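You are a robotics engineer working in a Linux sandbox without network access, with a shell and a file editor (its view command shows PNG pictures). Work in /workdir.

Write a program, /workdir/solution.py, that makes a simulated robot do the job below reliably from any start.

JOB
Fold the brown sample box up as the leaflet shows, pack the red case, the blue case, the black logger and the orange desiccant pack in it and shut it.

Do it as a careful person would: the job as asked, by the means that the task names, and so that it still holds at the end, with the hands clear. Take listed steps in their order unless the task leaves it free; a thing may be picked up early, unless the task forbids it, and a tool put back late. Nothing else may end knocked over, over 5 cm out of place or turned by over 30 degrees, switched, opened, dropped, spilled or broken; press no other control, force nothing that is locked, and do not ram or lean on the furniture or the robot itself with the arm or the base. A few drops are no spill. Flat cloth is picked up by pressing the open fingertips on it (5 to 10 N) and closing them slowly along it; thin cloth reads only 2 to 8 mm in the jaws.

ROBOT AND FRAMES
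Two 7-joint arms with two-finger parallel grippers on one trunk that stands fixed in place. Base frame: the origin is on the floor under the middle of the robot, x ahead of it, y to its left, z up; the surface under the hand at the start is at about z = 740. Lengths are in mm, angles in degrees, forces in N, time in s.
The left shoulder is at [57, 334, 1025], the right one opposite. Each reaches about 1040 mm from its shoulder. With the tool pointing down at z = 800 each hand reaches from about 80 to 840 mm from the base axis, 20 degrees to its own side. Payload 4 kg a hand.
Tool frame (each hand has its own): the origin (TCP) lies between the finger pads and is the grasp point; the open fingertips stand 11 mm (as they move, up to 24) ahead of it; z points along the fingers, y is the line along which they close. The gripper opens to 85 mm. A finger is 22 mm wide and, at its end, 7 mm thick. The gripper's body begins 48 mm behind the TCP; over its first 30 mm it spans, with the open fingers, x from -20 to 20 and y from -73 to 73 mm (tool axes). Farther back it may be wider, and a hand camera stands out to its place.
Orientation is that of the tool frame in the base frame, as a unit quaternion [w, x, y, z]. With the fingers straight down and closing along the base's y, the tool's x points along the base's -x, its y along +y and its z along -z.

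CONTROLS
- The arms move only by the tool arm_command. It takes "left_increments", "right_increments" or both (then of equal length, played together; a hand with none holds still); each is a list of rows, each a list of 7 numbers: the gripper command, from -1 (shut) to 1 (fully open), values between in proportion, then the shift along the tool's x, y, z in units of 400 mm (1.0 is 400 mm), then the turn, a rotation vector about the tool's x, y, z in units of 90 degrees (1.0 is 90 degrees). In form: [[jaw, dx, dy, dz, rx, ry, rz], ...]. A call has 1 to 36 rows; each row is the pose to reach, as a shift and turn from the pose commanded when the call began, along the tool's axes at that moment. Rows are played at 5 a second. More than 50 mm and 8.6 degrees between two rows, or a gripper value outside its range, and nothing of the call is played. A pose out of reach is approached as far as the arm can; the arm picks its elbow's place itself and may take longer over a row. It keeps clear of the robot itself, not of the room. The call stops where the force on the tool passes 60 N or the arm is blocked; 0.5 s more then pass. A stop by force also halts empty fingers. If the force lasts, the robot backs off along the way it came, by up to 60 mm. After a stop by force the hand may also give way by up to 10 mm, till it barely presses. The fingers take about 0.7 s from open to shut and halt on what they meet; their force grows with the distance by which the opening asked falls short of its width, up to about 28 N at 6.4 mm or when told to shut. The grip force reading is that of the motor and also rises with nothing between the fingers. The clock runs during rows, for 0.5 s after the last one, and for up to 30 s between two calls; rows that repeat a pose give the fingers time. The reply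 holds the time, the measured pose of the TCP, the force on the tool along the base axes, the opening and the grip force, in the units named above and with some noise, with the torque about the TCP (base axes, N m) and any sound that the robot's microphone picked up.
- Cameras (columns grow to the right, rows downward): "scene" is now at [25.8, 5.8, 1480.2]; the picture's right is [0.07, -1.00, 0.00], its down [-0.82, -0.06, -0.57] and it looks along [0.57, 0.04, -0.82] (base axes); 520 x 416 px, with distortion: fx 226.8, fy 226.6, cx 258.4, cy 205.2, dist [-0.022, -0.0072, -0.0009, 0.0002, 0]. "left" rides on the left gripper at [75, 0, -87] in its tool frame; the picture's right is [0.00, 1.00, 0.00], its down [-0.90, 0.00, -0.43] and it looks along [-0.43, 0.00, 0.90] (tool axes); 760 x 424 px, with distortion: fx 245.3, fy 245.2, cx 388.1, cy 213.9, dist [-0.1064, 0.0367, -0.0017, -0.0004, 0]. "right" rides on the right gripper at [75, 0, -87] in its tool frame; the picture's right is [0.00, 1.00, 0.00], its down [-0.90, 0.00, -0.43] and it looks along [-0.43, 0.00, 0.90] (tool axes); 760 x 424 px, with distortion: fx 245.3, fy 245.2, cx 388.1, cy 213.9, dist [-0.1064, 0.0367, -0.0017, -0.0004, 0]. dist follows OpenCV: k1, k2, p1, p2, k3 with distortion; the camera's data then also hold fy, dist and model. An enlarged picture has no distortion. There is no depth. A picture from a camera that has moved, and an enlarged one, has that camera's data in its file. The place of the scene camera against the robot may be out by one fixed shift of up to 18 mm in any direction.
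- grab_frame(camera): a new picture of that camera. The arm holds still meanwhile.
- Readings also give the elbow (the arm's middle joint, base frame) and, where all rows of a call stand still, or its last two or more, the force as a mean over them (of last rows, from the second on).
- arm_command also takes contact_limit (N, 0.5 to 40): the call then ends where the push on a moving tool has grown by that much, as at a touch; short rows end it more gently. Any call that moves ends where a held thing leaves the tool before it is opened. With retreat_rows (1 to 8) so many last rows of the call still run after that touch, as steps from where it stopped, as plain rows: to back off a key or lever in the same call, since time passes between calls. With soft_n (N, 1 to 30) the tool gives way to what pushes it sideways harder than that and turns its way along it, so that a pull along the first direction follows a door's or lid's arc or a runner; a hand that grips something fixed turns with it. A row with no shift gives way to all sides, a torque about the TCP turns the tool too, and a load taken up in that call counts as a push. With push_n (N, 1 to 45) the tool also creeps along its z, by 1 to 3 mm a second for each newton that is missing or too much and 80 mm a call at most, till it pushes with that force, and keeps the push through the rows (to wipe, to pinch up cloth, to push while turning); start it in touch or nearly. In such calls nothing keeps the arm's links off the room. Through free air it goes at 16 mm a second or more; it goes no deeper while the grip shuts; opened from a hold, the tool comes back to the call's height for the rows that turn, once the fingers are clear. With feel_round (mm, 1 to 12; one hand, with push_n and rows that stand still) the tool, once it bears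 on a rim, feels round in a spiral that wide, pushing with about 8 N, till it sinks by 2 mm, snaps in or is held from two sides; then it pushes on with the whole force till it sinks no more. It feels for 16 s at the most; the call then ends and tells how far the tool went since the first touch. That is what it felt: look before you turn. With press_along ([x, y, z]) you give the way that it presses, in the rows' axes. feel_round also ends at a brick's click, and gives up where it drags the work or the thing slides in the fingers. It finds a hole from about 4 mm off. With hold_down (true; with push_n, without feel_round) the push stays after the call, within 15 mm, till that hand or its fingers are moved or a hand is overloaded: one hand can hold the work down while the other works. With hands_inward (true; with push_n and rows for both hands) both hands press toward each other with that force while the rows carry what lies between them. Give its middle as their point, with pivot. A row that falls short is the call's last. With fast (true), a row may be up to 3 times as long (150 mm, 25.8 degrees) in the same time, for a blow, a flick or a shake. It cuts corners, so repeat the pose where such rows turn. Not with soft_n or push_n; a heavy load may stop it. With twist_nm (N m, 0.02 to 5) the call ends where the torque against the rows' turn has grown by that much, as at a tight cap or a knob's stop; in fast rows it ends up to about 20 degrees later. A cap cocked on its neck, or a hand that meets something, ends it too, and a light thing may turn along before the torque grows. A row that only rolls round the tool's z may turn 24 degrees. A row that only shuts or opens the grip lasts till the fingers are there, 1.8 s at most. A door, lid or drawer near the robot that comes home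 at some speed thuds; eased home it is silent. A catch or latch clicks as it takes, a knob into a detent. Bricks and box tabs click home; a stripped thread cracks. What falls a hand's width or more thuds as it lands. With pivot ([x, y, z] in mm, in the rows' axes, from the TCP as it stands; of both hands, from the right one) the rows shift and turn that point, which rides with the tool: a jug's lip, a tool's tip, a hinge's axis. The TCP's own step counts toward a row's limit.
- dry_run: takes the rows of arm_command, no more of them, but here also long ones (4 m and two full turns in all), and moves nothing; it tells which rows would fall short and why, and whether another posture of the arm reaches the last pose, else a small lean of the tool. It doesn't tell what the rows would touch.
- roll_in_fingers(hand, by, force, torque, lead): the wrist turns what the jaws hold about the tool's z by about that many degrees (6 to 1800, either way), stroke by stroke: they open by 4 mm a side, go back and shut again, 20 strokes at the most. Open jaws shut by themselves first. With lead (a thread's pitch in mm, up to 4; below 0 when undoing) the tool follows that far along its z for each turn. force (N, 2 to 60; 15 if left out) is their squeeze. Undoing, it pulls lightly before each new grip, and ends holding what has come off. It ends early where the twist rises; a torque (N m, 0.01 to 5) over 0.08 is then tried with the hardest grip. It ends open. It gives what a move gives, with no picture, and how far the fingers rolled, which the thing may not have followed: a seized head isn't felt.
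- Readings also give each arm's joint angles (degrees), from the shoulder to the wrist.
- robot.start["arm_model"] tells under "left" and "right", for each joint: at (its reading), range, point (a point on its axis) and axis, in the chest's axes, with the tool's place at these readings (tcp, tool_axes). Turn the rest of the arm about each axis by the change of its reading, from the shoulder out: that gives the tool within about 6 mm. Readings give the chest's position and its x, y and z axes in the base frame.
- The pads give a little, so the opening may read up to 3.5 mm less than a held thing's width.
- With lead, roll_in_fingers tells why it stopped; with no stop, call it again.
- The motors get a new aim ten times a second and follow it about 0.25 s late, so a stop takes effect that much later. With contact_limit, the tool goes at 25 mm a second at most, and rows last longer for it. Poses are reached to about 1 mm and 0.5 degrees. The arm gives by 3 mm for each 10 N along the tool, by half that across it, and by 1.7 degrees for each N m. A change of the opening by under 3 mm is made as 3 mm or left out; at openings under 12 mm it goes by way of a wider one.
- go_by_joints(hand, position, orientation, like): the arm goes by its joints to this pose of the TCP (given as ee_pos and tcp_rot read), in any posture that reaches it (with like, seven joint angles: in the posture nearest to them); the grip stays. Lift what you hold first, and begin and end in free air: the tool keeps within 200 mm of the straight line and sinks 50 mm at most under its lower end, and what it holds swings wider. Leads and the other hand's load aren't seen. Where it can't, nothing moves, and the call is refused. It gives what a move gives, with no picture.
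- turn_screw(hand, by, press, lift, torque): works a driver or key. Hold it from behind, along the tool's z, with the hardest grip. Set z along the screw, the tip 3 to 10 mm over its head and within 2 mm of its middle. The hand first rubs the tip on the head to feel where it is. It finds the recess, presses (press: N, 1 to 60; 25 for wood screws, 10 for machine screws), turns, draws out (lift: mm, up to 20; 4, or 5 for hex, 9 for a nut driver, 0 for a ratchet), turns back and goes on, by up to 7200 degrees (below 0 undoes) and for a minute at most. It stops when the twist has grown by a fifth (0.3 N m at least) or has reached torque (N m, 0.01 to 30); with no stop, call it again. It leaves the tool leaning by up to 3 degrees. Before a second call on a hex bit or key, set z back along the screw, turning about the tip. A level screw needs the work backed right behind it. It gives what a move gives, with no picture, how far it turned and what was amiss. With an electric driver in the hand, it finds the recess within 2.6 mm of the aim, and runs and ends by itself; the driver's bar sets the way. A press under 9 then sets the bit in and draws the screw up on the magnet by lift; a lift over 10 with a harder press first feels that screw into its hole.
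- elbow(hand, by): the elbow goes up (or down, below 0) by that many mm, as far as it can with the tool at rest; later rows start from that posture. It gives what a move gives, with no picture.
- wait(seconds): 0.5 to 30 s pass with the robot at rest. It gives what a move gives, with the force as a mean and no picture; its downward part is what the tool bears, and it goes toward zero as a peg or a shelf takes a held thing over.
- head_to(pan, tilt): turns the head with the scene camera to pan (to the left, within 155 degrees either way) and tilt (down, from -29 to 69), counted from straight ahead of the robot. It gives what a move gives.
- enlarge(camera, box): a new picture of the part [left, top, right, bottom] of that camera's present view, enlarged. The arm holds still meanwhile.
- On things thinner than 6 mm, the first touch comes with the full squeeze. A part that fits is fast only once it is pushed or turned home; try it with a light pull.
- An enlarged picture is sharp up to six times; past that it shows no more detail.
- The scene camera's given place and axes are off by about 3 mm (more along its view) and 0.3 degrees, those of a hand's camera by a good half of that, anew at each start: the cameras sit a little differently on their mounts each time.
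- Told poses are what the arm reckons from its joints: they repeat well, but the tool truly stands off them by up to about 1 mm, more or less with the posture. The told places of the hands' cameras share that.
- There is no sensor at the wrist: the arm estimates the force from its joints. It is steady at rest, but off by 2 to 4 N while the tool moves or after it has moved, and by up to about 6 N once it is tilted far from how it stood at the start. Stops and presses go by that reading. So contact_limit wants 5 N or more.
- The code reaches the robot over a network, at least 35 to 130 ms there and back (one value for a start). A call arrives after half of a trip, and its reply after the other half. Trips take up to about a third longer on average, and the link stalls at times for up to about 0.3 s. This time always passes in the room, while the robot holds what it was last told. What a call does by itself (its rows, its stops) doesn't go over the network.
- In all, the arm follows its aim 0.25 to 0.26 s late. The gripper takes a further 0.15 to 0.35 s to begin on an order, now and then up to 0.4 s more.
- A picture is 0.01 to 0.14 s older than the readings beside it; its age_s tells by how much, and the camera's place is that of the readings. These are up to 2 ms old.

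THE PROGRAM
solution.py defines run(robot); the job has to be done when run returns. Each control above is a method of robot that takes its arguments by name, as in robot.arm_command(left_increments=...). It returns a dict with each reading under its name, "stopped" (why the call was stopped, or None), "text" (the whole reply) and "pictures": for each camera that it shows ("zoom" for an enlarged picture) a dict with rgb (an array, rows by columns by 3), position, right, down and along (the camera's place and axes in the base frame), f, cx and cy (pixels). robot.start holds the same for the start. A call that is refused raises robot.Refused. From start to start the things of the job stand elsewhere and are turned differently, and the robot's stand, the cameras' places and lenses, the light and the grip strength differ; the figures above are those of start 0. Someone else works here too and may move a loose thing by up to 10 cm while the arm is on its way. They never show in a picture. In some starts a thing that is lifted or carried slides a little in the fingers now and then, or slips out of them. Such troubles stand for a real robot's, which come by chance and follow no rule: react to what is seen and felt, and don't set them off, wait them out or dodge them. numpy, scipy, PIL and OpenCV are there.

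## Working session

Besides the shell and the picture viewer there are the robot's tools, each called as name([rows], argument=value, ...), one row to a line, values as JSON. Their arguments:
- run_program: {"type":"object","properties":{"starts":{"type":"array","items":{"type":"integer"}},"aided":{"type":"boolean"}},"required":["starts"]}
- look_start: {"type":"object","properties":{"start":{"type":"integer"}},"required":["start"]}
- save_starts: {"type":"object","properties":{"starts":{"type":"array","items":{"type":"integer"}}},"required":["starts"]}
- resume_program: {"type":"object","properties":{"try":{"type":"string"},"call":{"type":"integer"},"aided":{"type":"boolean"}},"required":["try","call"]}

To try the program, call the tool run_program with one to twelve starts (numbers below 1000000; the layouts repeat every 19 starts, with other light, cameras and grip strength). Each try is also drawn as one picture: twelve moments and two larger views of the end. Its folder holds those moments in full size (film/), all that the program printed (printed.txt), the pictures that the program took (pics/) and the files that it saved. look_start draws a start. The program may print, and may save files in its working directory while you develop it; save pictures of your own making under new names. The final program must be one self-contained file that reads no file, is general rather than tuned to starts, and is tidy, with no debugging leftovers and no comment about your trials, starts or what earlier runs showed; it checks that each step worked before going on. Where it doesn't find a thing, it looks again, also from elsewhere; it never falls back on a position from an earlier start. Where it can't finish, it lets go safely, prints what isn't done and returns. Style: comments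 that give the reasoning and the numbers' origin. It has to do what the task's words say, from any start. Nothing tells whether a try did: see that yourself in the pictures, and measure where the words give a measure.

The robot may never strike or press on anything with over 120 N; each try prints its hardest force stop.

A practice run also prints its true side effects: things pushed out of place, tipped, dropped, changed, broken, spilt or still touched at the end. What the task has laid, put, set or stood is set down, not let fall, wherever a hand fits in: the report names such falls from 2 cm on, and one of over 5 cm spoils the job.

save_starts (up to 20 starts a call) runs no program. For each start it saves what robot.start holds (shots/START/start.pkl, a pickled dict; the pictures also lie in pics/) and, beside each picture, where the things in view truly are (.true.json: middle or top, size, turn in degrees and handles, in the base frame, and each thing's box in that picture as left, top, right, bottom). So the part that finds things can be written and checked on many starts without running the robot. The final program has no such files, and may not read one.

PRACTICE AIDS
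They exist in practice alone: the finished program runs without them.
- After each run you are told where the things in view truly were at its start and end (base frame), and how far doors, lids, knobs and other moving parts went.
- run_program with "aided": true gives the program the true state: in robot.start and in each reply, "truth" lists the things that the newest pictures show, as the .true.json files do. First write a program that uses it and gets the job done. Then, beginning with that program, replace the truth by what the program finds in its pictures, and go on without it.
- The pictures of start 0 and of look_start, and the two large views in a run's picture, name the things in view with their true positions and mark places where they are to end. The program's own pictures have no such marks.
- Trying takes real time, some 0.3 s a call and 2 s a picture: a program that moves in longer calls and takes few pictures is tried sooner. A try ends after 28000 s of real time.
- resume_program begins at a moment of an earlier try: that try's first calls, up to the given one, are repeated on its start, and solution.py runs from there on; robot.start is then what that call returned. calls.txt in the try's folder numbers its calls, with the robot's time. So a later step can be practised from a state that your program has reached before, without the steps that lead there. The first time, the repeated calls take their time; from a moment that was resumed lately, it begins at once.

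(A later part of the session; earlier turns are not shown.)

```bash
cd /workdir && cat src/d_motion.py src/e_bench.py
```

```text
# ---------------------------------------------------------------- the arms
SHOULDER = {hand: np.array([58, 334 * SIDE[hand], 1025]) for hand in HANDS}
TIP = 24.0          # shut fingertips stand this far ahead of the TCP
WRIST = 334.0       # and this far ahead of the wrist's middle
# Spins run upward from here, so that a swing never meets the end of joint 7.
LEAST_SPIN = {'left': -50, 'right': -320}


def lean(along_u, along_v, spin):
    """Tool axes: fingers down, spun about the vertical, then the wrist leant over.

    At spin 0 the jaws close along v and the camera is on the robot's side.
    """
    tilt = np.hypot(along_u, along_v)
    over = turn((-along_v, along_u, 0), tilt) if tilt > 1e-9 else np.eye(3)
    return over @ turn((0, 0, 1), spin) @ np.diag([-1., 1, -1])


def lean_of(hand, axes):
    """The inverse of lean()."""
    up = -axes[:, 2]
    over = up[:2] / (norm(up[:2]) + 1e-12) * np.degrees(np.arccos(np.clip(up[2], -1, 1)))
    upright = lean(*over, 0).T @ axes
    spin = -np.degrees(np.arctan2(upright[1, 0], upright[0, 0]))
    return np.r_[over, (spin - LEAST_SPIN[hand]) % 360 + LEAST_SPIN[hand]]


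def swing(hand, start, end):
    """Poses from one to another that spin the way round which the wrist allows."""
    a, b = lean_of(hand, start[:3, :3]), lean_of(hand, end[:3, :3])
    shares = np.linspace(0, 1, int(np.abs(b - a).max() / 30) + 2)[1:]
    return [frame(start[:3, 3] + (end - start)[:3, 3] * s, lean(*(a + (b - a) * s))) for s in shares]


def tip_ahead(opening):
    """How far the fingertips stand ahead of the TCP; they swing on 57.5 mm links."""
    return TIP - 57.5 * (.995 - np.sqrt(1 - ((opening / 2 - 5.8) / 57.5) ** 2))


def raised(pose, height):
    """The pose, lifted if need be to this height of the TCP over the table."""
    return frame((*pose[:2, 3], max(pose[2, 3], TABLE_Z + height)), pose[:3, :3])


class Arms:
    """Plays paths of TCP poses, given in the base frame."""

    def __init__(self, robot):
        self.robot, self.state = robot, robot.start
        self.aim = {hand: self.pose(hand) for hand in HANDS}
        self.jaws = {hand: self.opening(hand) for hand in HANDS}

    def call(self, control, **arguments):
        try:
            reply = getattr(self.robot, control)(**arguments)
        except self.robot.Refused as refusal:
            raise Failed(f'{control} was refused: {refusal}') from None
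        if 'left_ee_pos' in reply:
            self.state = reply
        return reply

    def pose(self, hand):
        w, x, y, z = self.state[hand + '_tcp_rot']
        return frame(self.state[hand + '_ee_pos'], Rotation.from_quat([x, y, z, w]).as_matrix())

    def opening(self, hand):
        return self.state[hand + '_opening']

    def force(self, hand):
        return np.array(self.state[hand + '_wrist_force'])

    def wait(self, seconds):
        self.call('wait', seconds=seconds)

    def rows(self, hand, path, step):
        """The path cut into rows of at most `step` mm and 8 degrees."""
        rows = []
        for a, b in zip([self.aim[hand]] + path, path):
            twist = Rotation.from_matrix(a[:3, :3].T @ b[:3, :3]).as_rotvec()
            n = int(np.ceil(max(norm((b - a)[:3, 3]) / step, np.degrees(norm(twist)) / 8, 1) - 1e-6))
            rows += [frame(a[:3, 3] + (b - a)[:3, 3] * s, a[:3, :3] @ cv2.Rodrigues(twist * s)[0])
                     for s in np.linspace(0, 1, n + 1)[1:]]
        return rows

    def increments(self, hand, rows):
        """As many of the rows as one call takes, in the form that it takes them."""
        grip = float(np.clip(self.jaws[hand] / 42.5 - 1, -1, 1))
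        increments = []
        for row in rows[:36]:
            change = inv(self.aim[hand]) @ row
            twist = Rotation.from_matrix(change[:3, :3]).as_rotvec(degrees=True)
            if norm(twist) > 165:        # beyond half a turn a rotation vector flips
                break
            increments.append([grip, *(change[:3, 3] / 400).tolist(), *(twist / 90).tolist()])
        return increments

    def play(self, rows, **options):
        """One call, with rows for one hand or both.  Tells why it stopped, or None."""
        increments = {hand: self.increments(hand, rows[hand]) for hand in rows}
        reply = self.call('arm_command', **{hand + '_increments': increments[hand] for hand in rows}, **options)
        for hand in rows:
            self.aim[hand] = rows[hand][len(increments[hand]) - 1]
            if f'{hand} hand out of reach' in reply['text']:
                self.aim[hand] = self.pose(hand)
                reply['stopped'] = reply['stopped'] or 'out of reach'
            elif "on the row's line" in reply['text']:        # a touch; these are all made straight down
                self.aim[hand] = frame((0, 0, (self.pose(hand) - self.aim[hand])[2, 3])) @ self.aim[hand]
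        if 'commanded pose is now the measured' in reply['text']:
            # This takes the push off a hand that stood still, too: it is given back at once.
            idle = {hand: [self.aim[hand]] * 2 for hand in HANDS
                    if hand not in rows and norm((self.aim[hand] - self.pose(hand))[:3, 3]) > 3}
            self.aim = {hand: self.pose(hand) for hand in HANDS}
            if idle and 'passed its limit' not in str(reply['stopped']):
                self.play(idle)
        return reply['stopped']

    def move(self, hand, path, step=45, jaws=None, **options):
        """Moves one hand along a path.  With a contact_limit, tells whether it met something."""
        path = [path] if isinstance(path, np.ndarray) else list(path)
        if jaws is not None:
            self.jaws[hand] = jaws
        while path:
            path = self.rows(hand, path, step)
            n = len(self.increments(hand, path))
            played, path = path[:n], path[n:]
            stopped = self.play({hand: played}, **options)
            gaps = [norm((row - self.aim[hand])[:3, 3]) for row in played]
            if stopped and 'left the tool' in stopped:
                # Card coming free of the fingers also ends a call; go on from the nearest row.
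                path = played[int(np.argmin(gaps)):] + path
            elif stopped and 'contact_limit' in options:
                return True
            elif stopped:
                raise Failed(f'the {hand} hand was stopped: {stopped}')
            elif not path and gaps[-1] > 12:
                raise Failed(f'the {hand} hand cannot reach its aim')
        return False

    def settle(self, hand):
        """In free air, makes up for the arm's sag and for the rounding of the readings."""
        aim = self.aim[hand]
        for _ in range(2):       # a stretched arm is still creeping when it is first read
            miss = (self.pose(hand) - aim)[:3, 3]
            if 1.2 < norm(miss) < 15 and norm(self.force(hand)) < 6:
                self.aim[hand] = frame(miss) @ aim
                self.move(hand, aim)

    def grip(self, hand, jaws):
        self.move(hand, [self.aim[hand]] * 3, jaws=jaws)

    def rise(self, hand, height):
        """Straight up, to at least this height of the TCP over the table."""
        clear = raised(self.aim[hand], max(height, self.pose(hand)[2, 3] - TABLE_Z))
        try:
            if clear[2, 3] > self.aim[hand][2, 3] + 1:
                self.move(hand, clear)
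        except Failed:
            if self.pose(hand)[2, 3] < TABLE_Z + 100:       # above the walls, a stretched arm may fall short
                raise

    def by_joints(self, hand, pose, like):
        x, y, z, w = Rotation.from_matrix(pose[:3, :3]).as_quat().tolist()
        self.call('go_by_joints', hand=hand, position=pose[:3, 3].tolist(),
                  orientation=[w, x, y, z], like=like)
        self.aim[hand] = self.pose(hand)


# ---------------------------------------------------------------- work at the table
# With their hands here, the arms hide nothing of the work from the scene camera.
CLEAR = {'left': (400, 340, 1050), 'right': (360, -500, 1050)}


class Bench:
    """The robot at its table: looking for the box, moving about it, holding and sliding it."""

    def __init__(self, robot):
        self.arms = Arms(robot)
        self.box = Box()
        self.cameras = {'scene': Camera(12, .3), 'left': Camera(1.7, .17), 'right': Camera(1.7, .17)}
        self.overview = None        # the scene camera's whole picture
        self.room = None            # for each cell of GRID, mm to the nearest obstacle
        self.table_edge = None      # x of the table's near edge
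        self.work = None            # what the box was last slid into place for
        self.holder = None          # (hand, v) of the fingertip that pins the box down
        self.idle_force = None      # what that hand read just before it touched
        self.softness = None        # and how far it gave way, in mm for each N

    # Poses and readings in the box frame.

    def tip(self, point, axes, at=(0, 0, TIP)):
        """The TCP pose that puts the tool's point `at` on `point`."""
        return self.box.frame() @ frame(point, axes) @ frame(-np.array(at, float))

    def tip_now(self, hand, at=(0, 0, TIP)):
        return carry(inv(self.box.frame()) @ self.arms.pose(hand), at)

    def force(self, hand):
        return self.arms.force(hand) @ self.box.frame()[:3, :3]

    def touch(self, point, normal, axes):
        """The pose in which the rim of the shut fingertips meets a surface at `point`."""
        normal = np.array(normal, float)
        return self.tip(point + normal * (np.abs(normal @ axes[:, :2]) @ (10, 6)), axes)

    # Looking.

    def view(self, camera):
        return View(self.arms.call('grab_frame', camera=camera)['pictures'][camera], self.cameras[camera])

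    def zoom(self, points, margin):
        """An enlarged scene picture of these points."""
        pixels, depth = self.overview.project(points)
        margin = margin * self.overview.focal[0] / depth.mean()
        size = self.overview.shape[::-1]
        low = np.clip(pixels.min(0) - margin, 0, np.subtract(size, 40))
        high = np.clip(pixels.max(0) + margin, low + 40, size)
        reply = self.arms.call('enlarge', camera='scene', box=[int(v) for v in (*low, *high)])
        return View(reply['pictures']['zoom'], self.cameras['scene'])

    def zoom_box(self):
        return self.zoom(np.concatenate(list(self.box.solids().values())), 45)

    def look(self, hands=HANDS, **expected):
        """Measures the box's place, and the creases named (name=expected angle) afresh."""
        box = self.box
        expected = {name.replace('_', ' '): angle for name, angle in expected.items()}
        box.values.update(expected)
        before = dict(box.values)
        views = [self.zoom_box()] + [self.view(hand) for hand in hands]
        for lost in range(3):
            if lost:
                # Someone has moved the box, or the arms hide it: search the whole table.
                if lost == 2:
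                    self.clear_view()
                    views = views[:1]
                box.values.update(before)
                search_box(self.view('scene'), box, range(-45, 46, 5) if lost == 1 else range(-180, 180, 5))
                views[0] = self.zoom_box()
            if read_box(views, box, expected):
                return
        raise Failed('the box cannot be made out')

    def clear_view(self):
        """The joint angles put the elbows up and leave joint 7 room for every later spin."""
        self.let_go()
        self.arms.by_joints('left', frame(CLEAR['left'], lean(0, 0, 270)), [0, 5, 0, 100, 0, 75, -90])
        self.arms.by_joints('right', frame(CLEAR['right'], lean(0, 0, -270)), [-30, 5, 0, 100, 0, 75, -60])

    def survey(self):
        """Finds the blank, learns the cameras' errors from it and maps the free table."""
        self.clear_view()
        box = self.box
        for pan in (-8, -30, 15):
            self.arms.call('head_to', pan=pan, tilt=60)
            self.overview = self.view('scene')
            box['x'], box['y'] = 460, -120
            if search_box(self.overview, box, range(-180, 180, 5)) > 90000:     # the blank has 125000 mm2
                break
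        else:
            raise Failed('the blank is not to be seen')
        for _ in range(3):
            if self.calibrate():
                break
            self.clear_view()
            self.overview = self.view('scene')
            search_box(self.overview, box, range(-45, 46, 5))
        else:
            raise Failed("the blank's outline does not fit the pictures")
        self.map_table()

    def calibrate(self):
        """Each hand pictures its end of the blank twice, half a turn apart, so its errors cancel."""
        views = [self.zoom_box()]
        middle = carry(self.box.frame(), (0, -65, 0))
        for spin in (90, 270):
            for hand in HANDS:
                place = (max(middle[0], 420), middle[1] + SIDE[hand] * 160, TABLE_Z + 250)
                self.go(hand, frame(place, lean(0, SIDE[hand] * 8, SIDE[hand] * spin)), 0)
            views += [self.view(hand) for hand in HANDS]
        return fit_box(views, self.box, cameras=self.cameras.values(), reach=30)

    def map_table(self):
        """Distances to the leaflet, the goods' board and all else that is neither table nor blank."""
        view = self.overview
        table, card, model = (from_above(view, kind) > .5 for kind in
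                              (view.table, view.card, view.paint(self.box.solids().values())))
        parts = cv2.connectedComponents(cv2.dilate(np.uint8(card | model), np.ones((3, 3))))[1]
        blank = np.isin(parts, parts[model])
        # The edge is the sharpest rise in the share of green: the floor below may look green in parts.
        ahead = (GRID[..., 1] > -420) & (GRID[..., 1] < 20) & ~blank
        share = 1 - (ahead & ~table).sum(1) / (ahead.sum(1) + 1)
        edge = 5 + int(np.argmax(np.convolve(share[:90], [1] * 4 + [-1] * 4, 'valid')))
        self.table_edge = GRID[edge, 0, 0]
        free = np.uint8(table | blank)
        free[:edge + 3] = 1
        free = cv2.morphologyEx(free, cv2.MORPH_CLOSE, np.ones((3, 3)))
        # Glare bleaches the table, but unlike a thing such a patch has no darker parts.
        parts = cv2.connectedComponents(1 - free)[1]
        dark = from_above(view, view.rgb[..., 1]) < 190
        free[(np.bincount(parts.flat, dark.flat) < .03 * np.bincount(parts.flat))[parts]] = 1
        self.room = cv2.distanceTransform(free, cv2.DIST_L2, 5) * CELL

    def room_at(self, x, y):
        row, col = (np.clip(np.int32(np.round((c - start) / CELL)), 0, n - 1)
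                    for c, start, n in zip((x, y), GRID[0, 0], GRID.shape))
        return self.room[row, col]

    # Moving about.

    def go(self, hand, pose, jaws=None, height=110, via=None):
        """Up, across and down to a pose; `via` is a v along which to pass the other hand."""
        self.arms.rise(hand, height)
        ends = [self.arms.aim[hand], raised(pose, height)]
        if via is not None:
            across = self.box.frame()[:3, 1]
            ends = [frame(m[:3, 3] + across * (via - carry(inv(self.box.frame()), m[:3, 3])[1]), m[:3, :3])
                    for m in ends]
        self.arms.move(hand, [ends[0], *swing(hand, *ends), raised(pose, height), pose], jaws=jaws)
        if norm(self.arms.force(hand)) > 14:
            raise Failed(f'the {hand} hand has met something')
        self.arms.settle(hand)

    def park(self, hand, v=230, height=130):
        """Out of the other hand's way, with the camera on the box."""
        self.go(hand, self.tip((0, SIDE[hand] * v, 190), lean(0, SIDE[hand] * 35, SIDE[hand] * 270)),
                height=height)

    def press(self, hand, pose, newtons):
        """From 15 mm above `pose`, down until the hand presses that hard (the arm gives 1 to 3 N/mm)."""
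        self.arms.move(hand, frame((0, 0, 15)) @ pose)
        self.idle_force = self.force(hand)
        depth = newtons / 3 - 5
        for _ in range(5):
            self.arms.move(hand, frame((0, 0, -depth)) @ pose, 6)
            felt = (self.force(hand) - self.idle_force)[2]
            self.softness = np.clip((self.arms.pose(hand) - self.arms.aim[hand])[2, 3] / max(felt, 3), .25, 1)
            if felt > newtons - 3:
                return
            depth += np.clip((newtons - felt) * self.softness, 2, 16)
        raise Failed('the fingertip finds nothing to press on')

    def hold(self, hand, v, tilt=20, height=110):
        """Pins the card at (0, v) with one fingertip, leaning away from the other hand.

        27 N at a friction of 0.33 on the table and 0.8 on the pad outlast a 14 N push.
        """
        axes = lean(0, SIDE[hand] * tilt, SIDE[hand] * 270)
        if self.holder and self.holder[0] == OTHER[hand]:
            self.park(OTHER[hand])
            self.holder = None
        for _ in range(4):
            if self.holder == (hand, v) and norm(self.tip_now(hand)[:2] - (0, v)) < 14:
                return
            self.holder = None
            self.go(hand, self.tip((0, v, 70), axes), 0, height)
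            self.look([hand])
            if norm(self.tip_now(hand)[:2] - (0, v)) < 14:
                self.press(hand, self.tip((0, v, 0), axes), 27)
                self.holder = hand, v
                self.look([hand])
        raise Failed('the box will not stay under the finger')

    def brace(self, against):
        """The holding finger leans 5 N into the push to come, so that it does not give way."""
        hand = self.holder[0]
        for _ in range(3):
            miss = np.r_[5 * np.array(against), -27] + self.force(hand) - self.idle_force
            if np.abs(miss).max() < 2.5:
                break
            shift = self.box.frame()[:3, :3] @ (miss * self.softness * (1, 1, .7)).clip(-10, 10)
            self.arms.move(hand, frame(shift) @ self.arms.aim[hand], 4)

    def nudge(self, way):
        """The holding finger drags the box by about (u, v)."""
        hand = self.holder[0]
        start, shift = self.tip_now(hand), self.box.frame()[:3, :2] @ way
        for _ in range(6):          # the arm gives way by up to 15 mm before the box follows
            self.arms.move(hand, frame(shift / 2) @ self.arms.aim[hand], 3)
            if norm(self.tip_now(hand) - start) > norm(way):
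                break
        self.box['x'] += shift[0]
        self.box['y'] += shift[1]

    def let_go(self):
        for hand in HANDS:
            if self.arms.opening(hand) > self.arms.jaws[hand] + 1.5:        # it holds something
                self.arms.grip(hand, min(85, self.arms.opening(hand) + 12))
            self.arms.rise(hand, 230)
        self.holder = None

    def awkwardness(self, work, x, y, yaw=0):
        """How ill a place of the box suits some work; 0 is easy, and up to about 3 will do.

        The arms work well with the wrist 285 to 700 mm from the shoulder and 160 mm or more
        ahead of the trunk; the spots that the work sweeps need free table; and the base must
        lie on the table with 15 mm to spare.
        """
        def over(excess, unit):
            return (np.maximum(excess, 0) / unit) ** 2

        hand_poses, spots = work
        axes = turn((0, 0, 1), yaw)
        cost = over(self.table_edge + 107 - x, 4) + over(420 - x, 50) + over(abs(wrap(yaw)) - 2, 2)
        for hand, point, tilt in hand_poses:
            wrist = axes @ (point - WRIST * lean(*tilt, 0)[:, 2]) + (0, 0, TABLE_Z)
            dx, dy, dz = wrist - SHOULDER[hand]
            span = np.sqrt((x + dx) ** 2 + (y + dy) ** 2 + dz ** 2)
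            cost = cost + over(285 - span, 10) + over(span - 700, 6)
            cost = cost + over(160 - x - wrist[0], 6) * (np.abs(y + wrist[1]) < 334)
        for u, v in spots:
            room = self.room_at(*(np.add(at, step) for at, step in zip((x, y), axes @ (u, v, 0))))
            cost = cost + over(14 - room, 5) + 30 * (room == 0)
        return cost

    def best_place(self, work):
        x, y = np.meshgrid(np.arange(300., 540, 4), np.arange(-330., -70, 4))
        cost = self.awkwardness(work, x, y)
        # Smoothing keeps the choice off the brink, as a slide ends some mm from its aim.
        best = np.argmin(cv2.blur(cost, (5, 5)) + np.hypot(x - self.box['x'], y - self.box['y']) / 100)
        return x.flat[best], y.flat[best], cost.flat[best]

    def slide(self, work):
        """Slides the box to where the work is easiest, under one fingertip of each hand.

        A pad grips the card little better than the card does the table.  So the fingers stand
        as far apart as they can, to have leverage, and go a fifth farther than the box should.
        """
        box, self.work = self.box, work
        x, y, least = self.best_place(work)
        places = {'left': (0, 158 if box['front wall'] < 15 else 30, 0), 'right': (0, -300, 0)}
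        axes = {hand: lean(0, SIDE[hand] * 18, SIDE[hand] * 270) for hand in HANDS}

        def finger(hand, at, z=0):
            return frame(carry(at, places[hand]) + (0, 0, z), axes[hand]) @ frame((0, 0, -TIP))

        for slack in (1, 1, 1.5, 2, 3, 5, 8):
            start = np.array([box['x'], box['y'], wrap(box['yaw'])])
            if self.awkwardness(work, *start) < least + slack:
                return
            if self.holder:
                self.arms.rise(self.holder[0], 110)
                self.holder = None
            for hand in reversed(HANDS):
                self.go(hand, finger(hand, box.frame(), 70), 0)
            self.look()
            if any(norm(self.tip_now(hand)[:2] - places[hand][:2]) > 14 for hand in HANDS):
                continue
            for hand in HANDS:
                self.press(hand, finger(hand, box.frame()), 12)
            start = np.array([box['x'], box['y'], wrap(box['yaw'])])
            way = (x, y, 0) - start
            depths = {hand: (self.arms.aim[hand] - finger(hand, box.frame()))[2, 3] for hand in HANDS}
            route = np.linspace(start, start + way * 1.2, min(36, int(norm(way * (1, 1, 4)) / 6) + 3))
            self.arms.play({hand: [finger(hand, flat_frame(*p), depths[hand]) for p in route] for hand in HANDS})
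            # The arms have given way by some mm under the drag: make that up.
            lag = {hand: (self.arms.aim[hand] - self.arms.pose(hand))[:2, 3] for hand in HANDS}
            self.arms.play({hand: [frame((*lag[hand].clip(-6, 6), 0)) @ self.arms.aim[hand]] * 2 for hand in HANDS})
            box['x'], box['y'], box['yaw'] = x, y, 0
            for hand in HANDS:
                self.arms.rise(hand, 130)
            self.look()
        raise Failed('the box cannot be slid into reach')
```

```bash
cd /workdir && cat src/f_fold.py
```

```text
class Crease:
    """One hand working at one crease of the box.

    Places are given as x (outward from the crease), z (up) and t (along it).  `slant` leans
    the wrist along the crease, to keep it in reach or clear of the other hand.
    """

    def __init__(self, bench, hand, point, out, spin, length, slant=0):
        self.bench, self.arms, self.hand = bench, bench.arms, hand
        self.point, self.out = np.r_[point, 0.], np.r_[out, 0.]
        self.along = np.abs(self.out[[1, 0, 2]])
        self.spin, self.length, self.slant = spin, length, slant

    def move(self, path, step=6, **options):
        self.arms.move(self.hand, path, step, **options)

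    def finger(self, x, z, tilt=10, t=0, slant=None, jaws=0):
        """The pose that puts the edge of the fingertip which faces the crease at (x, z, t)."""
        slant = self.slant if slant is None else slant
        axes = lean(*(self.out * tilt + self.along * slant)[:2], self.spin)
        at = (0, -(7 + jaws / 2) * np.sign(axes[:, 1] @ self.out), tip_ahead(jaws) if jaws else TIP)
        return self.bench.tip(self.point + self.out * x + self.along * t + (0, 0, z), axes, at)

    def pinch(self, angle, radius, tilt, gap, out=0):
        """The pose for jaws on a raised lip, `gap` mm from its crease, when the panels between
        that crease (`radius` mm out) and this one stand at `angle`."""
        x = radius * cos(angle) + gap * sin(tilt) + out
        z = CARD / 2 + radius * sin(angle) + gap * cos(tilt)
        return self.bench.tip(self.point + self.out * x + (0, 0, z), lean(*self.out[:2] * tilt, self.spin))

    def take(self, radius, jaws, gap):
        """Grips a lip that stands 15 to 35 degrees up from a flat panel.

        Sliding in from outside, 3 mm over the table, the lower finger lifts it to lie between the pads.
        """
        low = 6 + .28 * jaws
        self.move([self.pinch(0, radius, 30, 60, 30), self.pinch(0, radius, 30, low, 34)], 10, jaws=jaws)
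        self.move([self.pinch(0, radius, 30, low, 14), self.pinch(0, radius, 30, gap + 2)])
        self.move([self.pinch(0, radius, 30, gap)] * 3, jaws=0)
        self.check_grip()

    def check_grip(self):
        if not 1.5 < self.arms.opening(self.hand) < 7:
            raise Failed('the jaws do not have the card')

    def crack(self, top=55, via=None):
        """Gets a flat panel off the table; tells whether the pad kept hold of it.

        No finger fits under 3 mm of card, so the outer finger's pad, leaning back 14 degrees,
        presses 14 N on the cut edge and rides up on an arc, taking the edge along by friction.
        """
        bench, hand, length = self.bench, self.hand, self.length
        axes = lean(*self.along[:2] * self.slant, 0) @ lean(0, 0, 0).T @ lean(*self.out[:2] * 14, self.spin)
        jaws = 22 + abs(self.slant) / 3.5        # so wide that the inner finger stays off the card
        at = (0, jaws / 2 * np.sign(axes[:, 1] @ self.out), tip_ahead(jaws))

        def pad(x, z):
            return bench.tip(self.point + self.out * x + (0, 0, z + ground), axes, at)

        def pad_now():
            p = bench.tip_now(hand, at) - self.point
            return p @ self.out, p[2] - ground

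        # Only 1.3 mm of the pad overlap the edge, so the table's height is felt, not trusted.
        ground = 1.7 + 7 * abs(sin(self.slant))
        bench.go(hand, pad(length + 8, 10), jaws, via=via)
        idle, sag = bench.force(hand) @ self.out, pad_now()[1] - 10
        self.move(pad(length + 7, -3.5 - sag), 4)
        ground += max(pad_now()[1], -1) - sag
        squeeze = 3
        for i in range(6):
            self.move(pad(length - squeeze, -1.8 + .5 * min(i, 2)), 2)
            felt = bench.force(hand) @ self.out - idle
            if felt > 13 or i == 5:
                break
            give = pad_now()[0] - length + squeeze
            squeeze += np.clip((14.5 - felt) * max(give, 1) / max(felt, 3), 1.5, 6)
        edge = pad_now()[0]
        if felt > 8:
            # The aim stays as far inside the edge's arc as the arm gave way under the push.
            radius = 2 * length - squeeze - edge - .5
            self.move([pad(edge - length + radius * cos(a), radius * sin(a) - 1.2)
                       for a in np.linspace(0, top, 11)[1:]], 2)
            felt = bench.force(hand) @ self.out - idle
            self.arms.wait(5)
        x, z = pad_now()
        self.move([pad(x + 6, z + 6), pad(length + 14, max(z, 25) + 12)])
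        if felt < 5 and -6 < carry(bench.box.frame(), self.point + self.out * length)[0] - bench.table_edge < 20:
            # The pad may have met the table's own edge instead: let the card overhang that.
            bench.nudge(self.out[:2] * 10)
        return felt > 5

    def lift(self, start=20):
        """The shut fingertips go under the raised edge and stand the panel up."""
        length = self.length
        self.move([self.finger(length + 14, length)] * 3, 10, jaws=0)
        self.move([self.finger(length + 8, length * sin(start) - 7)]
                  + [self.finger(length * cos(a) - 4, length * sin(a) - 7) for a in np.linspace(start, 90, 12)])

    def overfold(self, peak, t=0, slant=None, deeper=0):
        """Card springs back to about 0.6 of the angle at which it was held for 8 s."""
        slant = self.slant if slant is None else slant
        radius = self.length - 6

        def pose(angle, down=0):
            share = min(1, (angle - 85) / 15)
            return self.finger(radius * cos(angle) + .15 * down, CARD / 2 + radius * sin(angle) - down,
                               t=t * share, slant=self.slant + (slant - self.slant) * share)

        self.move([pose(a) for a in np.linspace(min(95, peak), peak, 10)])
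        if deeper:
            self.move(pose(peak, deeper), 3)
        self.arms.wait(8)
        self.move([pose(a) for a in np.linspace(peak, min(100, peak), 5)]
                  + [self.finger(25, radius + 3, t=t, slant=slant),
                     self.finger(30, self.length + 20, t=t, slant=slant)], 8)


# What each stage asks of the box's place: its most awkward hand poses (hand, fingertip, lean
# of the wrist) and the spots that card, fingers or grippers sweep.
TRAY_POSES = [('left', (0, 10, 0), (0, 20)), ('left', (155, 108, 90), (15, 15)),
              ('left', (0, 70, 110), (0, 0)), ('right', (-132, -105, 13), (0, -40))]
BLANK_SPOTS = [(140, 130), (140, 0), (140, -130), (127, -261), (70, -322), (-70, -322), (86, 186), (-86, 186)]
FIRST_WORK = TRAY_POSES + [('left', (-137, -5, 10), (-14, 15))], BLANK_SPOTS
TRAY_WORK = TRAY_POSES, BLANK_SPOTS + [(184, 30), (184, -30), (172, 130), (172, -130), (0, 222)]
LID_WORK = ([('left', (0, -225, 90), (0, 20)), ('left', (37, -31, 80), (0, 0)),
             ('right', (-135, -215, 0), (-14, -42))],
            [(172, -185), (172, -245), (0, -360), (93, 90), (0, 90), (-93, 90)])


class Folder(Bench):
    """The leaflet's steps."""

    def until(self, what, done, action, tries=4, will_do=None, creases=()):
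        """Repeats an action until a measurement says that it has worked.

        `will_do` is a milder test, for when the tries have run out; `creases` are those that a
        broken-off action may have left at any angle.
        """
        for _ in range(tries):
            if done():
                return
            try:
                action()
            except Failed as trouble:
                print(f'{what}: {trouble}')
                self.recover(creases)
        if not (done() or will_do and will_do()):
            raise Failed(f'{what} did not work')

    def bend(self, crease, angle, action, also=(), least=None, tries=4):
        """Works at a crease until it is seen to rest beyond `angle`, or in the end beyond `least`."""
        self.until(f'folding the {crease}', lambda: self.box[crease] > angle, action, tries,
                   lambda: self.box[crease] > (least or angle), [crease, *also])

    def recover(self, creases=()):
        self.let_go()
        if self.room is not None:       # the box has been found
            self.park('right', height=230)
            self.level_tray()
            self.park('left', height=230)
            self.look(**{name: self.box[name] for name in creases})
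            if self.work and self.box['back wall'] + self.box['flap'] < 15:     # it can still be slid
                self.slide(self.work)

    def measure(self, name, expected):
        self.look(**{name: expected})

    def fold_side(self, end):
        name, hand = f'{END[end]} side', 'left' if end < 0 else 'right'
        sign = SIDE[hand]
        # Near the robot the wrist also leans left, away from the right shoulder.
        crease = Crease(self, hand, (91.5 * end, -5 * sign), (end, 0), 270 * sign, 48.5, 15 * (end < 0))

        def fold():
            self.hold(OTHER[hand], -10 * sign)
            self.brace((end, 0))
            if self.box[name] < 15:
                raised_up = crease.crack(via=150 * sign)
                self.measure(name, 24 * raised_up)
            if self.box[name] >= 15:
                crease.lift()
                crease.overfold(146, 50 * sign, 15 * sign if end < 0 else 10 * sign, deeper=10)
                # At 146 degrees the ears meet the blank and are bent back a little.
                self.look(**{name: 87, f'{END[end]} front ear': -15, f'{END[end]} back ear': -15})

        self.bend(name, 76, fold, least=70)

    def fold_ear(self, end, way):
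        """A fingertip sweeps the ear about its upright crease, to 148 degrees so that it rests at 86."""
        name = f'{END[end]} {"front" if way > 0 else "back"} ear'
        hand = 'left' if way > 0 else 'right'
        tilt = 15 if end > 0 else 30 if way > 0 else 40     # near the robot, lean clear of the shoulder

        def pose(angle, gap=0, z=13 if tilt > 30 else 9):
            out = np.array([-end * sin(angle), way * cos(angle), 0])
            face = np.array([end * cos(angle), way * sin(angle), 0])
            off = CARD / 2 + np.abs(face[:2]) @ (7, 10) + gap
            axes = lean(15 * (face[0] if end > 0 else max(face[0], 0)), way * tilt, 270 * way)
            return self.tip((93 * end, 78.3 * way, z) + out * (44 if way > 0 else 40) + face * off, axes)

        def fold():
            self.hold(*(('right', -35, 36) if way > 0 else ('left', 10)))
            start = min(-22, self.box[name])
            self.go(hand, pose(start, 12), 0, via=150 * way)
            self.arms.move(hand, [pose(a) for a in np.linspace(start, 148, 13)], 6)
            self.arms.wait(8)
            self.arms.move(hand, [pose(a) for a in np.linspace(148, 70, 5)] + [pose(70, 5, 75)], 8)
            self.measure(name, 86)

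        self.bend(name, 60, fold)

    def raise_front(self):
        self.bend('front wall', 25, self.pull_front_up, ['inner wall'])

    def lock_front(self):
        # Unless its tabs are in, the wall springs back to about 50 degrees.
        self.bend('front wall', 78, self.roll_front_in, ['wall top', 'inner wall'])

    def raise_back(self):
        self.bend('back wall', 15, self.pull_back_up, ['flap'])

    def is_shut(self):
        return self.box['back wall'] > 78 and self.box['lid'] > 83

    def shut(self):
        self.until('shutting the lid', self.is_shut, self.tuck_lid_in, 3, creases=['back wall', 'lid', 'flap'])

    def pull_front_up(self):
        """The left hand takes the inner wall and with it stands the front wall up."""
        self.hold('right', -35, 36)
        self.brace((0, 1))
        lip = Crease(self, 'left', (0, 133), (0, 1), 0, 50.3)
        wall = Crease(self, 'left', (0, 81.5), (0, 1), 0, 48)
        if self.box['inner wall'] + self.box['wall top'] < 15:
            raised_up = lip.crack(62)
            self.measure('inner wall', 24 * raised_up)
        if self.box['inner wall'] + self.box['wall top'] < 15:
            return
        wall.take(55, 40, 22)
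        wall.move([wall.pinch(a, 55, 30 - a / 3, 22) for a in np.linspace(0, 90, 16)[1:]])
        self.arms.wait(6)
        wall.move([wall.pinch(a, 55, 25, 22) for a in (75, 60)])
        self.arms.grip('left', 30)
        wall.move([wall.pinch(60, 55, 25, 72), wall.pinch(60, 55, 10, 72, 50)], 10)
        self.look(front_wall=50, wall_top=0, inner_wall=10)

    def roll_front_in(self):
        """Rolls the inner wall over the ears and presses its tabs into their slots."""
        self.hold('right', -35, 36)
        wall = Crease(self, 'left', (0, 81.5), (0, 1), 0, 48)

        def on_wall(angle, radius, jaws, gap=0):
            """The outer pad flat on the wall's outside, its tip `radius` mm from the crease."""
            off = 2 + gap
            point = 0, 81.5 + radius * cos(angle) + off * sin(angle), radius * sin(angle) - off * cos(angle)
            return self.tip(point, lean(0, 90 - angle, 0), (0, jaws / 2, tip_ahead(jaws)))

        if self.box['wall top'] + self.box['inner wall'] < 55:
            # With the jaws 46 mm open the inner finger rolls the lip over the wall's top, 53 mm up,
            # and the outer finger comes down outside the wall and keeps it upright.
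            self.go('left', wall.finger(75, 62, jaws=46), 46)
            wall.move([wall.finger(88 * cos(a), 88 * sin(a), jaws=46) for a in np.linspace(50, 90, 6)])
            wall.move([wall.finger(38 * cos(a), 53 + 38 * sin(a), max(0, (180 - a) / 9), jaws=46)
                       for a in np.linspace(95, 200, 22)], 5)
        else:
            # The lip is curled over already.  The jaws come down along the leaning wall, the inner
            # finger on to the lip, and stand the wall up between them.
            start = self.box['front wall']
            self.go('left', on_wall(start, 100, 38, 6), 38)
            wall.move([on_wall(start, 42, 38, 6), *(on_wall(a, 42, 38) for a in np.linspace(start, 90, 7))])
        try:
            # Going down, the jaws close on both walls and bring the inner one upright.
            for jaws, z in ((38, 38), (33, 31), (28, 25), (22, 20), (15, 17), (7, 15)):
                wall.move(on_wall(90, z, jaws), 3, jaws=jaws)
            if self.arms.opening('left') > 32:       # they normally come to 17 mm
                raise Failed('the inner wall does not go down')
            self.press_tabs_in()
        finally:
            # Unless its tabs are in, the wall springs open and would wedge itself between the jaws.
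            wall.move([self.tip((0, 78, 15), lean(0, 0, 0))] * 4, jaws=85)
        self.park('left')
        self.look(front_wall=90, wall_top=92, inner_wall=88)

    def press_tabs_in(self):
        """While the left jaws squeeze both walls together, the right hand presses on their top."""
        self.holder = None
        axes, back = lean(22, -28, -270), lean(0, -36, -270)
        self.arms.move('right', [self.tip((0, -35, 30), back), self.tip((0, -35, 80), back),
                                 self.tip((65, 0, 80), axes), self.tip((65, 78, 75), axes)])
        self.look(['right'], front_wall=90, wall_top=52, inner_wall=120)
        self.press('right', self.tip((65, 78, 52), axes), 44)       # the tabs click at 20 to 35 N
        self.arms.grip('left', 24)          # rid of the pads' friction, they go right home
        self.arms.move('right', self.tip((65, 78, 75), axes), 5)
        self.park('right')

    def pull_back_up(self):
        """The right hand takes the flap and with it creases the back wall; then the lid is laid flat."""
        lip = Crease(self, 'right', (0, -282.5), (0, -1), -180, 39.5)
        wall = Crease(self, 'right', (0, -81.5), (0, -1), -180, 48.5)
        self.park('right', 380)
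        self.hold('left', -225, height=130)
        self.brace((0, -1))
        if self.box['flap'] < 15:
            raised_up = lip.crack(via=-380)
            self.measure('flap', 24 * raised_up)
        if self.box['flap'] < 15:
            return
        wall.take(201, 32, 19)
        self.box['flap'] = 60
        self.hold('left', 10, 22)
        wall.check_grip()
        arc = [wall.pinch(a, 201, 30 - a / 3, 19) for a in np.linspace(0, 90, 16)]
        wall.move(arc[1:], 15)
        self.arms.wait(6)
        # Held flat again, a crease would lose its set.  So the tray is let go and tips up
        # by 32 degrees while the lid is laid down for its own creases.
        self.holder = None
        axes = lean(0, 22, 270)
        self.arms.move('left', [self.tip((0, 10, 90), axes), self.tip((0, 120, 220), axes)], 20)
        wall.move(arc[-2::-1], 15)
        self.box.lid_down, self.box['back wall'] = True, 32
        self.hold('left', -210, height=220)
        self.arms.grip('right', 26)
        wall.move(wall.pinch(0, 201, 30, 60, 10), 10)
        self.look(back_wall=32, flap=32)

    def lid_arc(self):
        """The left fingertip's way from the pinned lid up to where it is clear of the free one."""
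        return [self.tip((0, -81.5 - 128 * cos(a), 10 + 128 * sin(a)), lean(0, 20, 270)) for a in range(0, 61, 15)]

    def hold_lid(self):
        """Pins the lid down again, if a mishap has let it up."""
        if not self.box.lid_down:
            self.park('right', 380)
            self.go('left', self.lid_arc()[-1], 0, 220)
            self.arms.move('left', self.lid_arc()[::-1], 10)
            self.press('left', self.tip((0, -210, 0), lean(0, 20, 270)), 27)
            self.holder, self.box.lid_down = ('left', -210), True
            self.look(back_wall=32)

    def fold_flap(self):
        """The flap is folded to only 55 degrees: its spring against the inner wall keeps the lid shut."""
        crease = Crease(self, 'right', (0, -282.5), (0, -1), -180, 39.5)

        def fold():
            self.hold_lid()
            crease.lift(30)
            crease.overfold(96)
            self.measure('flap', 55)

        self.bend('flap', 43, fold, least=35)

    def fold_wing(self, end):
        name = f'{END[end]} wing'
        # The near wing lies by the right shoulder, so the wrist has to lean far out.
        crease = Crease(self, 'right', (87.5 * end, -215), (end, 0), -270, 39, -42 * (end < 0))

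        def fold():
            self.hold_lid()
            self.brace((end, 0))
            if self.box[name] < 12:
                raised_up = crease.crack(via=-350)
                self.measure(name, 22 * raised_up)
            if self.box[name] >= 12:
                crease.lift()
                crease.overfold(157 if end > 0 else 150, -25, -20 if end > 0 else None)
                self.measure(name, 94)

        # Under 88 degrees a wing would land on the side wall; the pictures may read it 7 too low.
        self.bend(name, 86, fold, least=78, tries=3)

    def level_tray(self):
        """Lid and tray nearly balance, so the tray may stay tipped up with nothing holding the lid.

        A fingertip sweeps through where its front wall would then be, 50 mm over a level one.
        """
        if self.box.lid_down:
            self.go('left', self.tip((0, -20, 100), lean(0, 20, 270)), 0)
            self.arms.move('left', self.tip((0, 70, 100), lean(0, 20, 270)), 8)
        self.holder, self.box.lid_down = None, False

    def release_lid(self):
        """The left hand lets the lid rise slowly, so that the tray settles and does not jump."""
        self.park('right', 380)
        if self.box.lid_down:
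            self.arms.move('left', self.lid_arc(), 10)
        self.level_tray()
        self.park('left')
        self.look(back_wall=31)

    def tuck_lid_in(self):
        """Raises the back wall, swings the lid over and tucks the flap in behind the front wall."""
        move, up = self.arms.move, (0, 0, 1)
        left, right = lean(0, 25, 270), lean(0, -35, -270)

        def under_lid(angle, radius):
            point = (-15, -81.5 - radius * cos(angle), CARD / 2 + radius * sin(angle))
            return self.touch(point, (0, -sin(angle), -cos(angle)), right)

        def on_lid(angle):
            normal = np.array([0, -cos(angle), sin(angle)])
            point = (-15, -81.5 + 80 * sin(angle), 50 + 80 * cos(angle)) + normal * CARD / 2
            return self.touch(point, normal, right)

        def on_flap(lid, flap, gap=0):
            """The fingertip's edge on the flap's outside, 21 mm from its crease."""
            both = lid + flap
            point = np.array([15, -81.5 + 152.5 * sin(lid) + 21 * sin(both), 50 + 152.5 * cos(lid) + 21 * cos(both)])
            point += (CARD / 2 + gap) * np.array([0, -cos(both), sin(both)])
            return self.tip(point, lean(0, 15, 270), (-10, 0, TIP))

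        def behind(gap):
            return self.touch((-15, -83 - gap, 40), (0, -1, 0), right)

        # The left hand steadies the box on the front wall's top, outside the flap's way.
        self.go('left', self.touch((45, 86, 62), up, left), 0)
        self.look(['left'])
        move('left', [self.touch((45, 86, z), up, left) for z in (62, 40)], 4)
        self.go('right', self.tip((-15, -330, 14), right), 0, 220)
        move('right', [self.tip((-15, -275, 12), right), *(under_lid(a, 185) for a in np.linspace(10, 85, 10)),
                       under_lid(85, 130), under_lid(93, 130)], 15)
        self.arms.wait(8)
        move('right', [on_lid(a) for a in np.linspace(5, 50, 10)], 8)
        move('left', [self.tip((45, 100, 70), left), self.tip((45, 125, 150), left)], 20)
        move('right', [on_lid(55), on_lid(60)], 8)
        self.look(back_wall=90, lid=57)
        # The left finger takes the lid over by its flap; the right one becomes a stop behind the box.
        move('left', [on_flap(50, 60, 25), on_flap(60, 60, 5), on_flap(62, 62)], 10)
        move('right', [on_lid(45), self.tip((-15, -115, 100), right), behind(20)], 15)
        self.look(back_wall=90, lid=61, flap=62)
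        move('right', behind(0), 8)
        # Bent to 106 degrees, the flap's edge clears the inner wall on its way down.
        move('left', [on_flap(*a) for a in ((63, 75), (64, 90), (65, 106), (72, 106), (77, 105), (80, 103))], 4)
        # Let go now, the lid might ride up again.  So the left finger, still at the flap, pins the
        # box by its front wall, which frees the right one to come on top of the lid.
        move('left', frame((0, 0, -6)) @ on_flap(80, 103), 3)
        move('right', [behind(15), self.tip((-15, -105, 85), right), on_lid(62)], 15)
        move('right', [on_lid(70), on_lid(79)], 5)
        move('left', [on_flap(80, 103), on_flap(80, 103, 20), frame((0, 0, 50)) @ on_flap(80, 103, 30)], 6)
        move('right', [on_lid(85), on_lid(91)], 3)
        self.arms.wait(8)
        move('right', on_lid(70), 5)
        for hand in HANDS:
            self.park(hand)
        self.look(back_wall=88, lid=92, flap=85)
        if not self.is_shut():
            self.look(back_wall=50, lid=40, flap=58)        # where it springs back to
```

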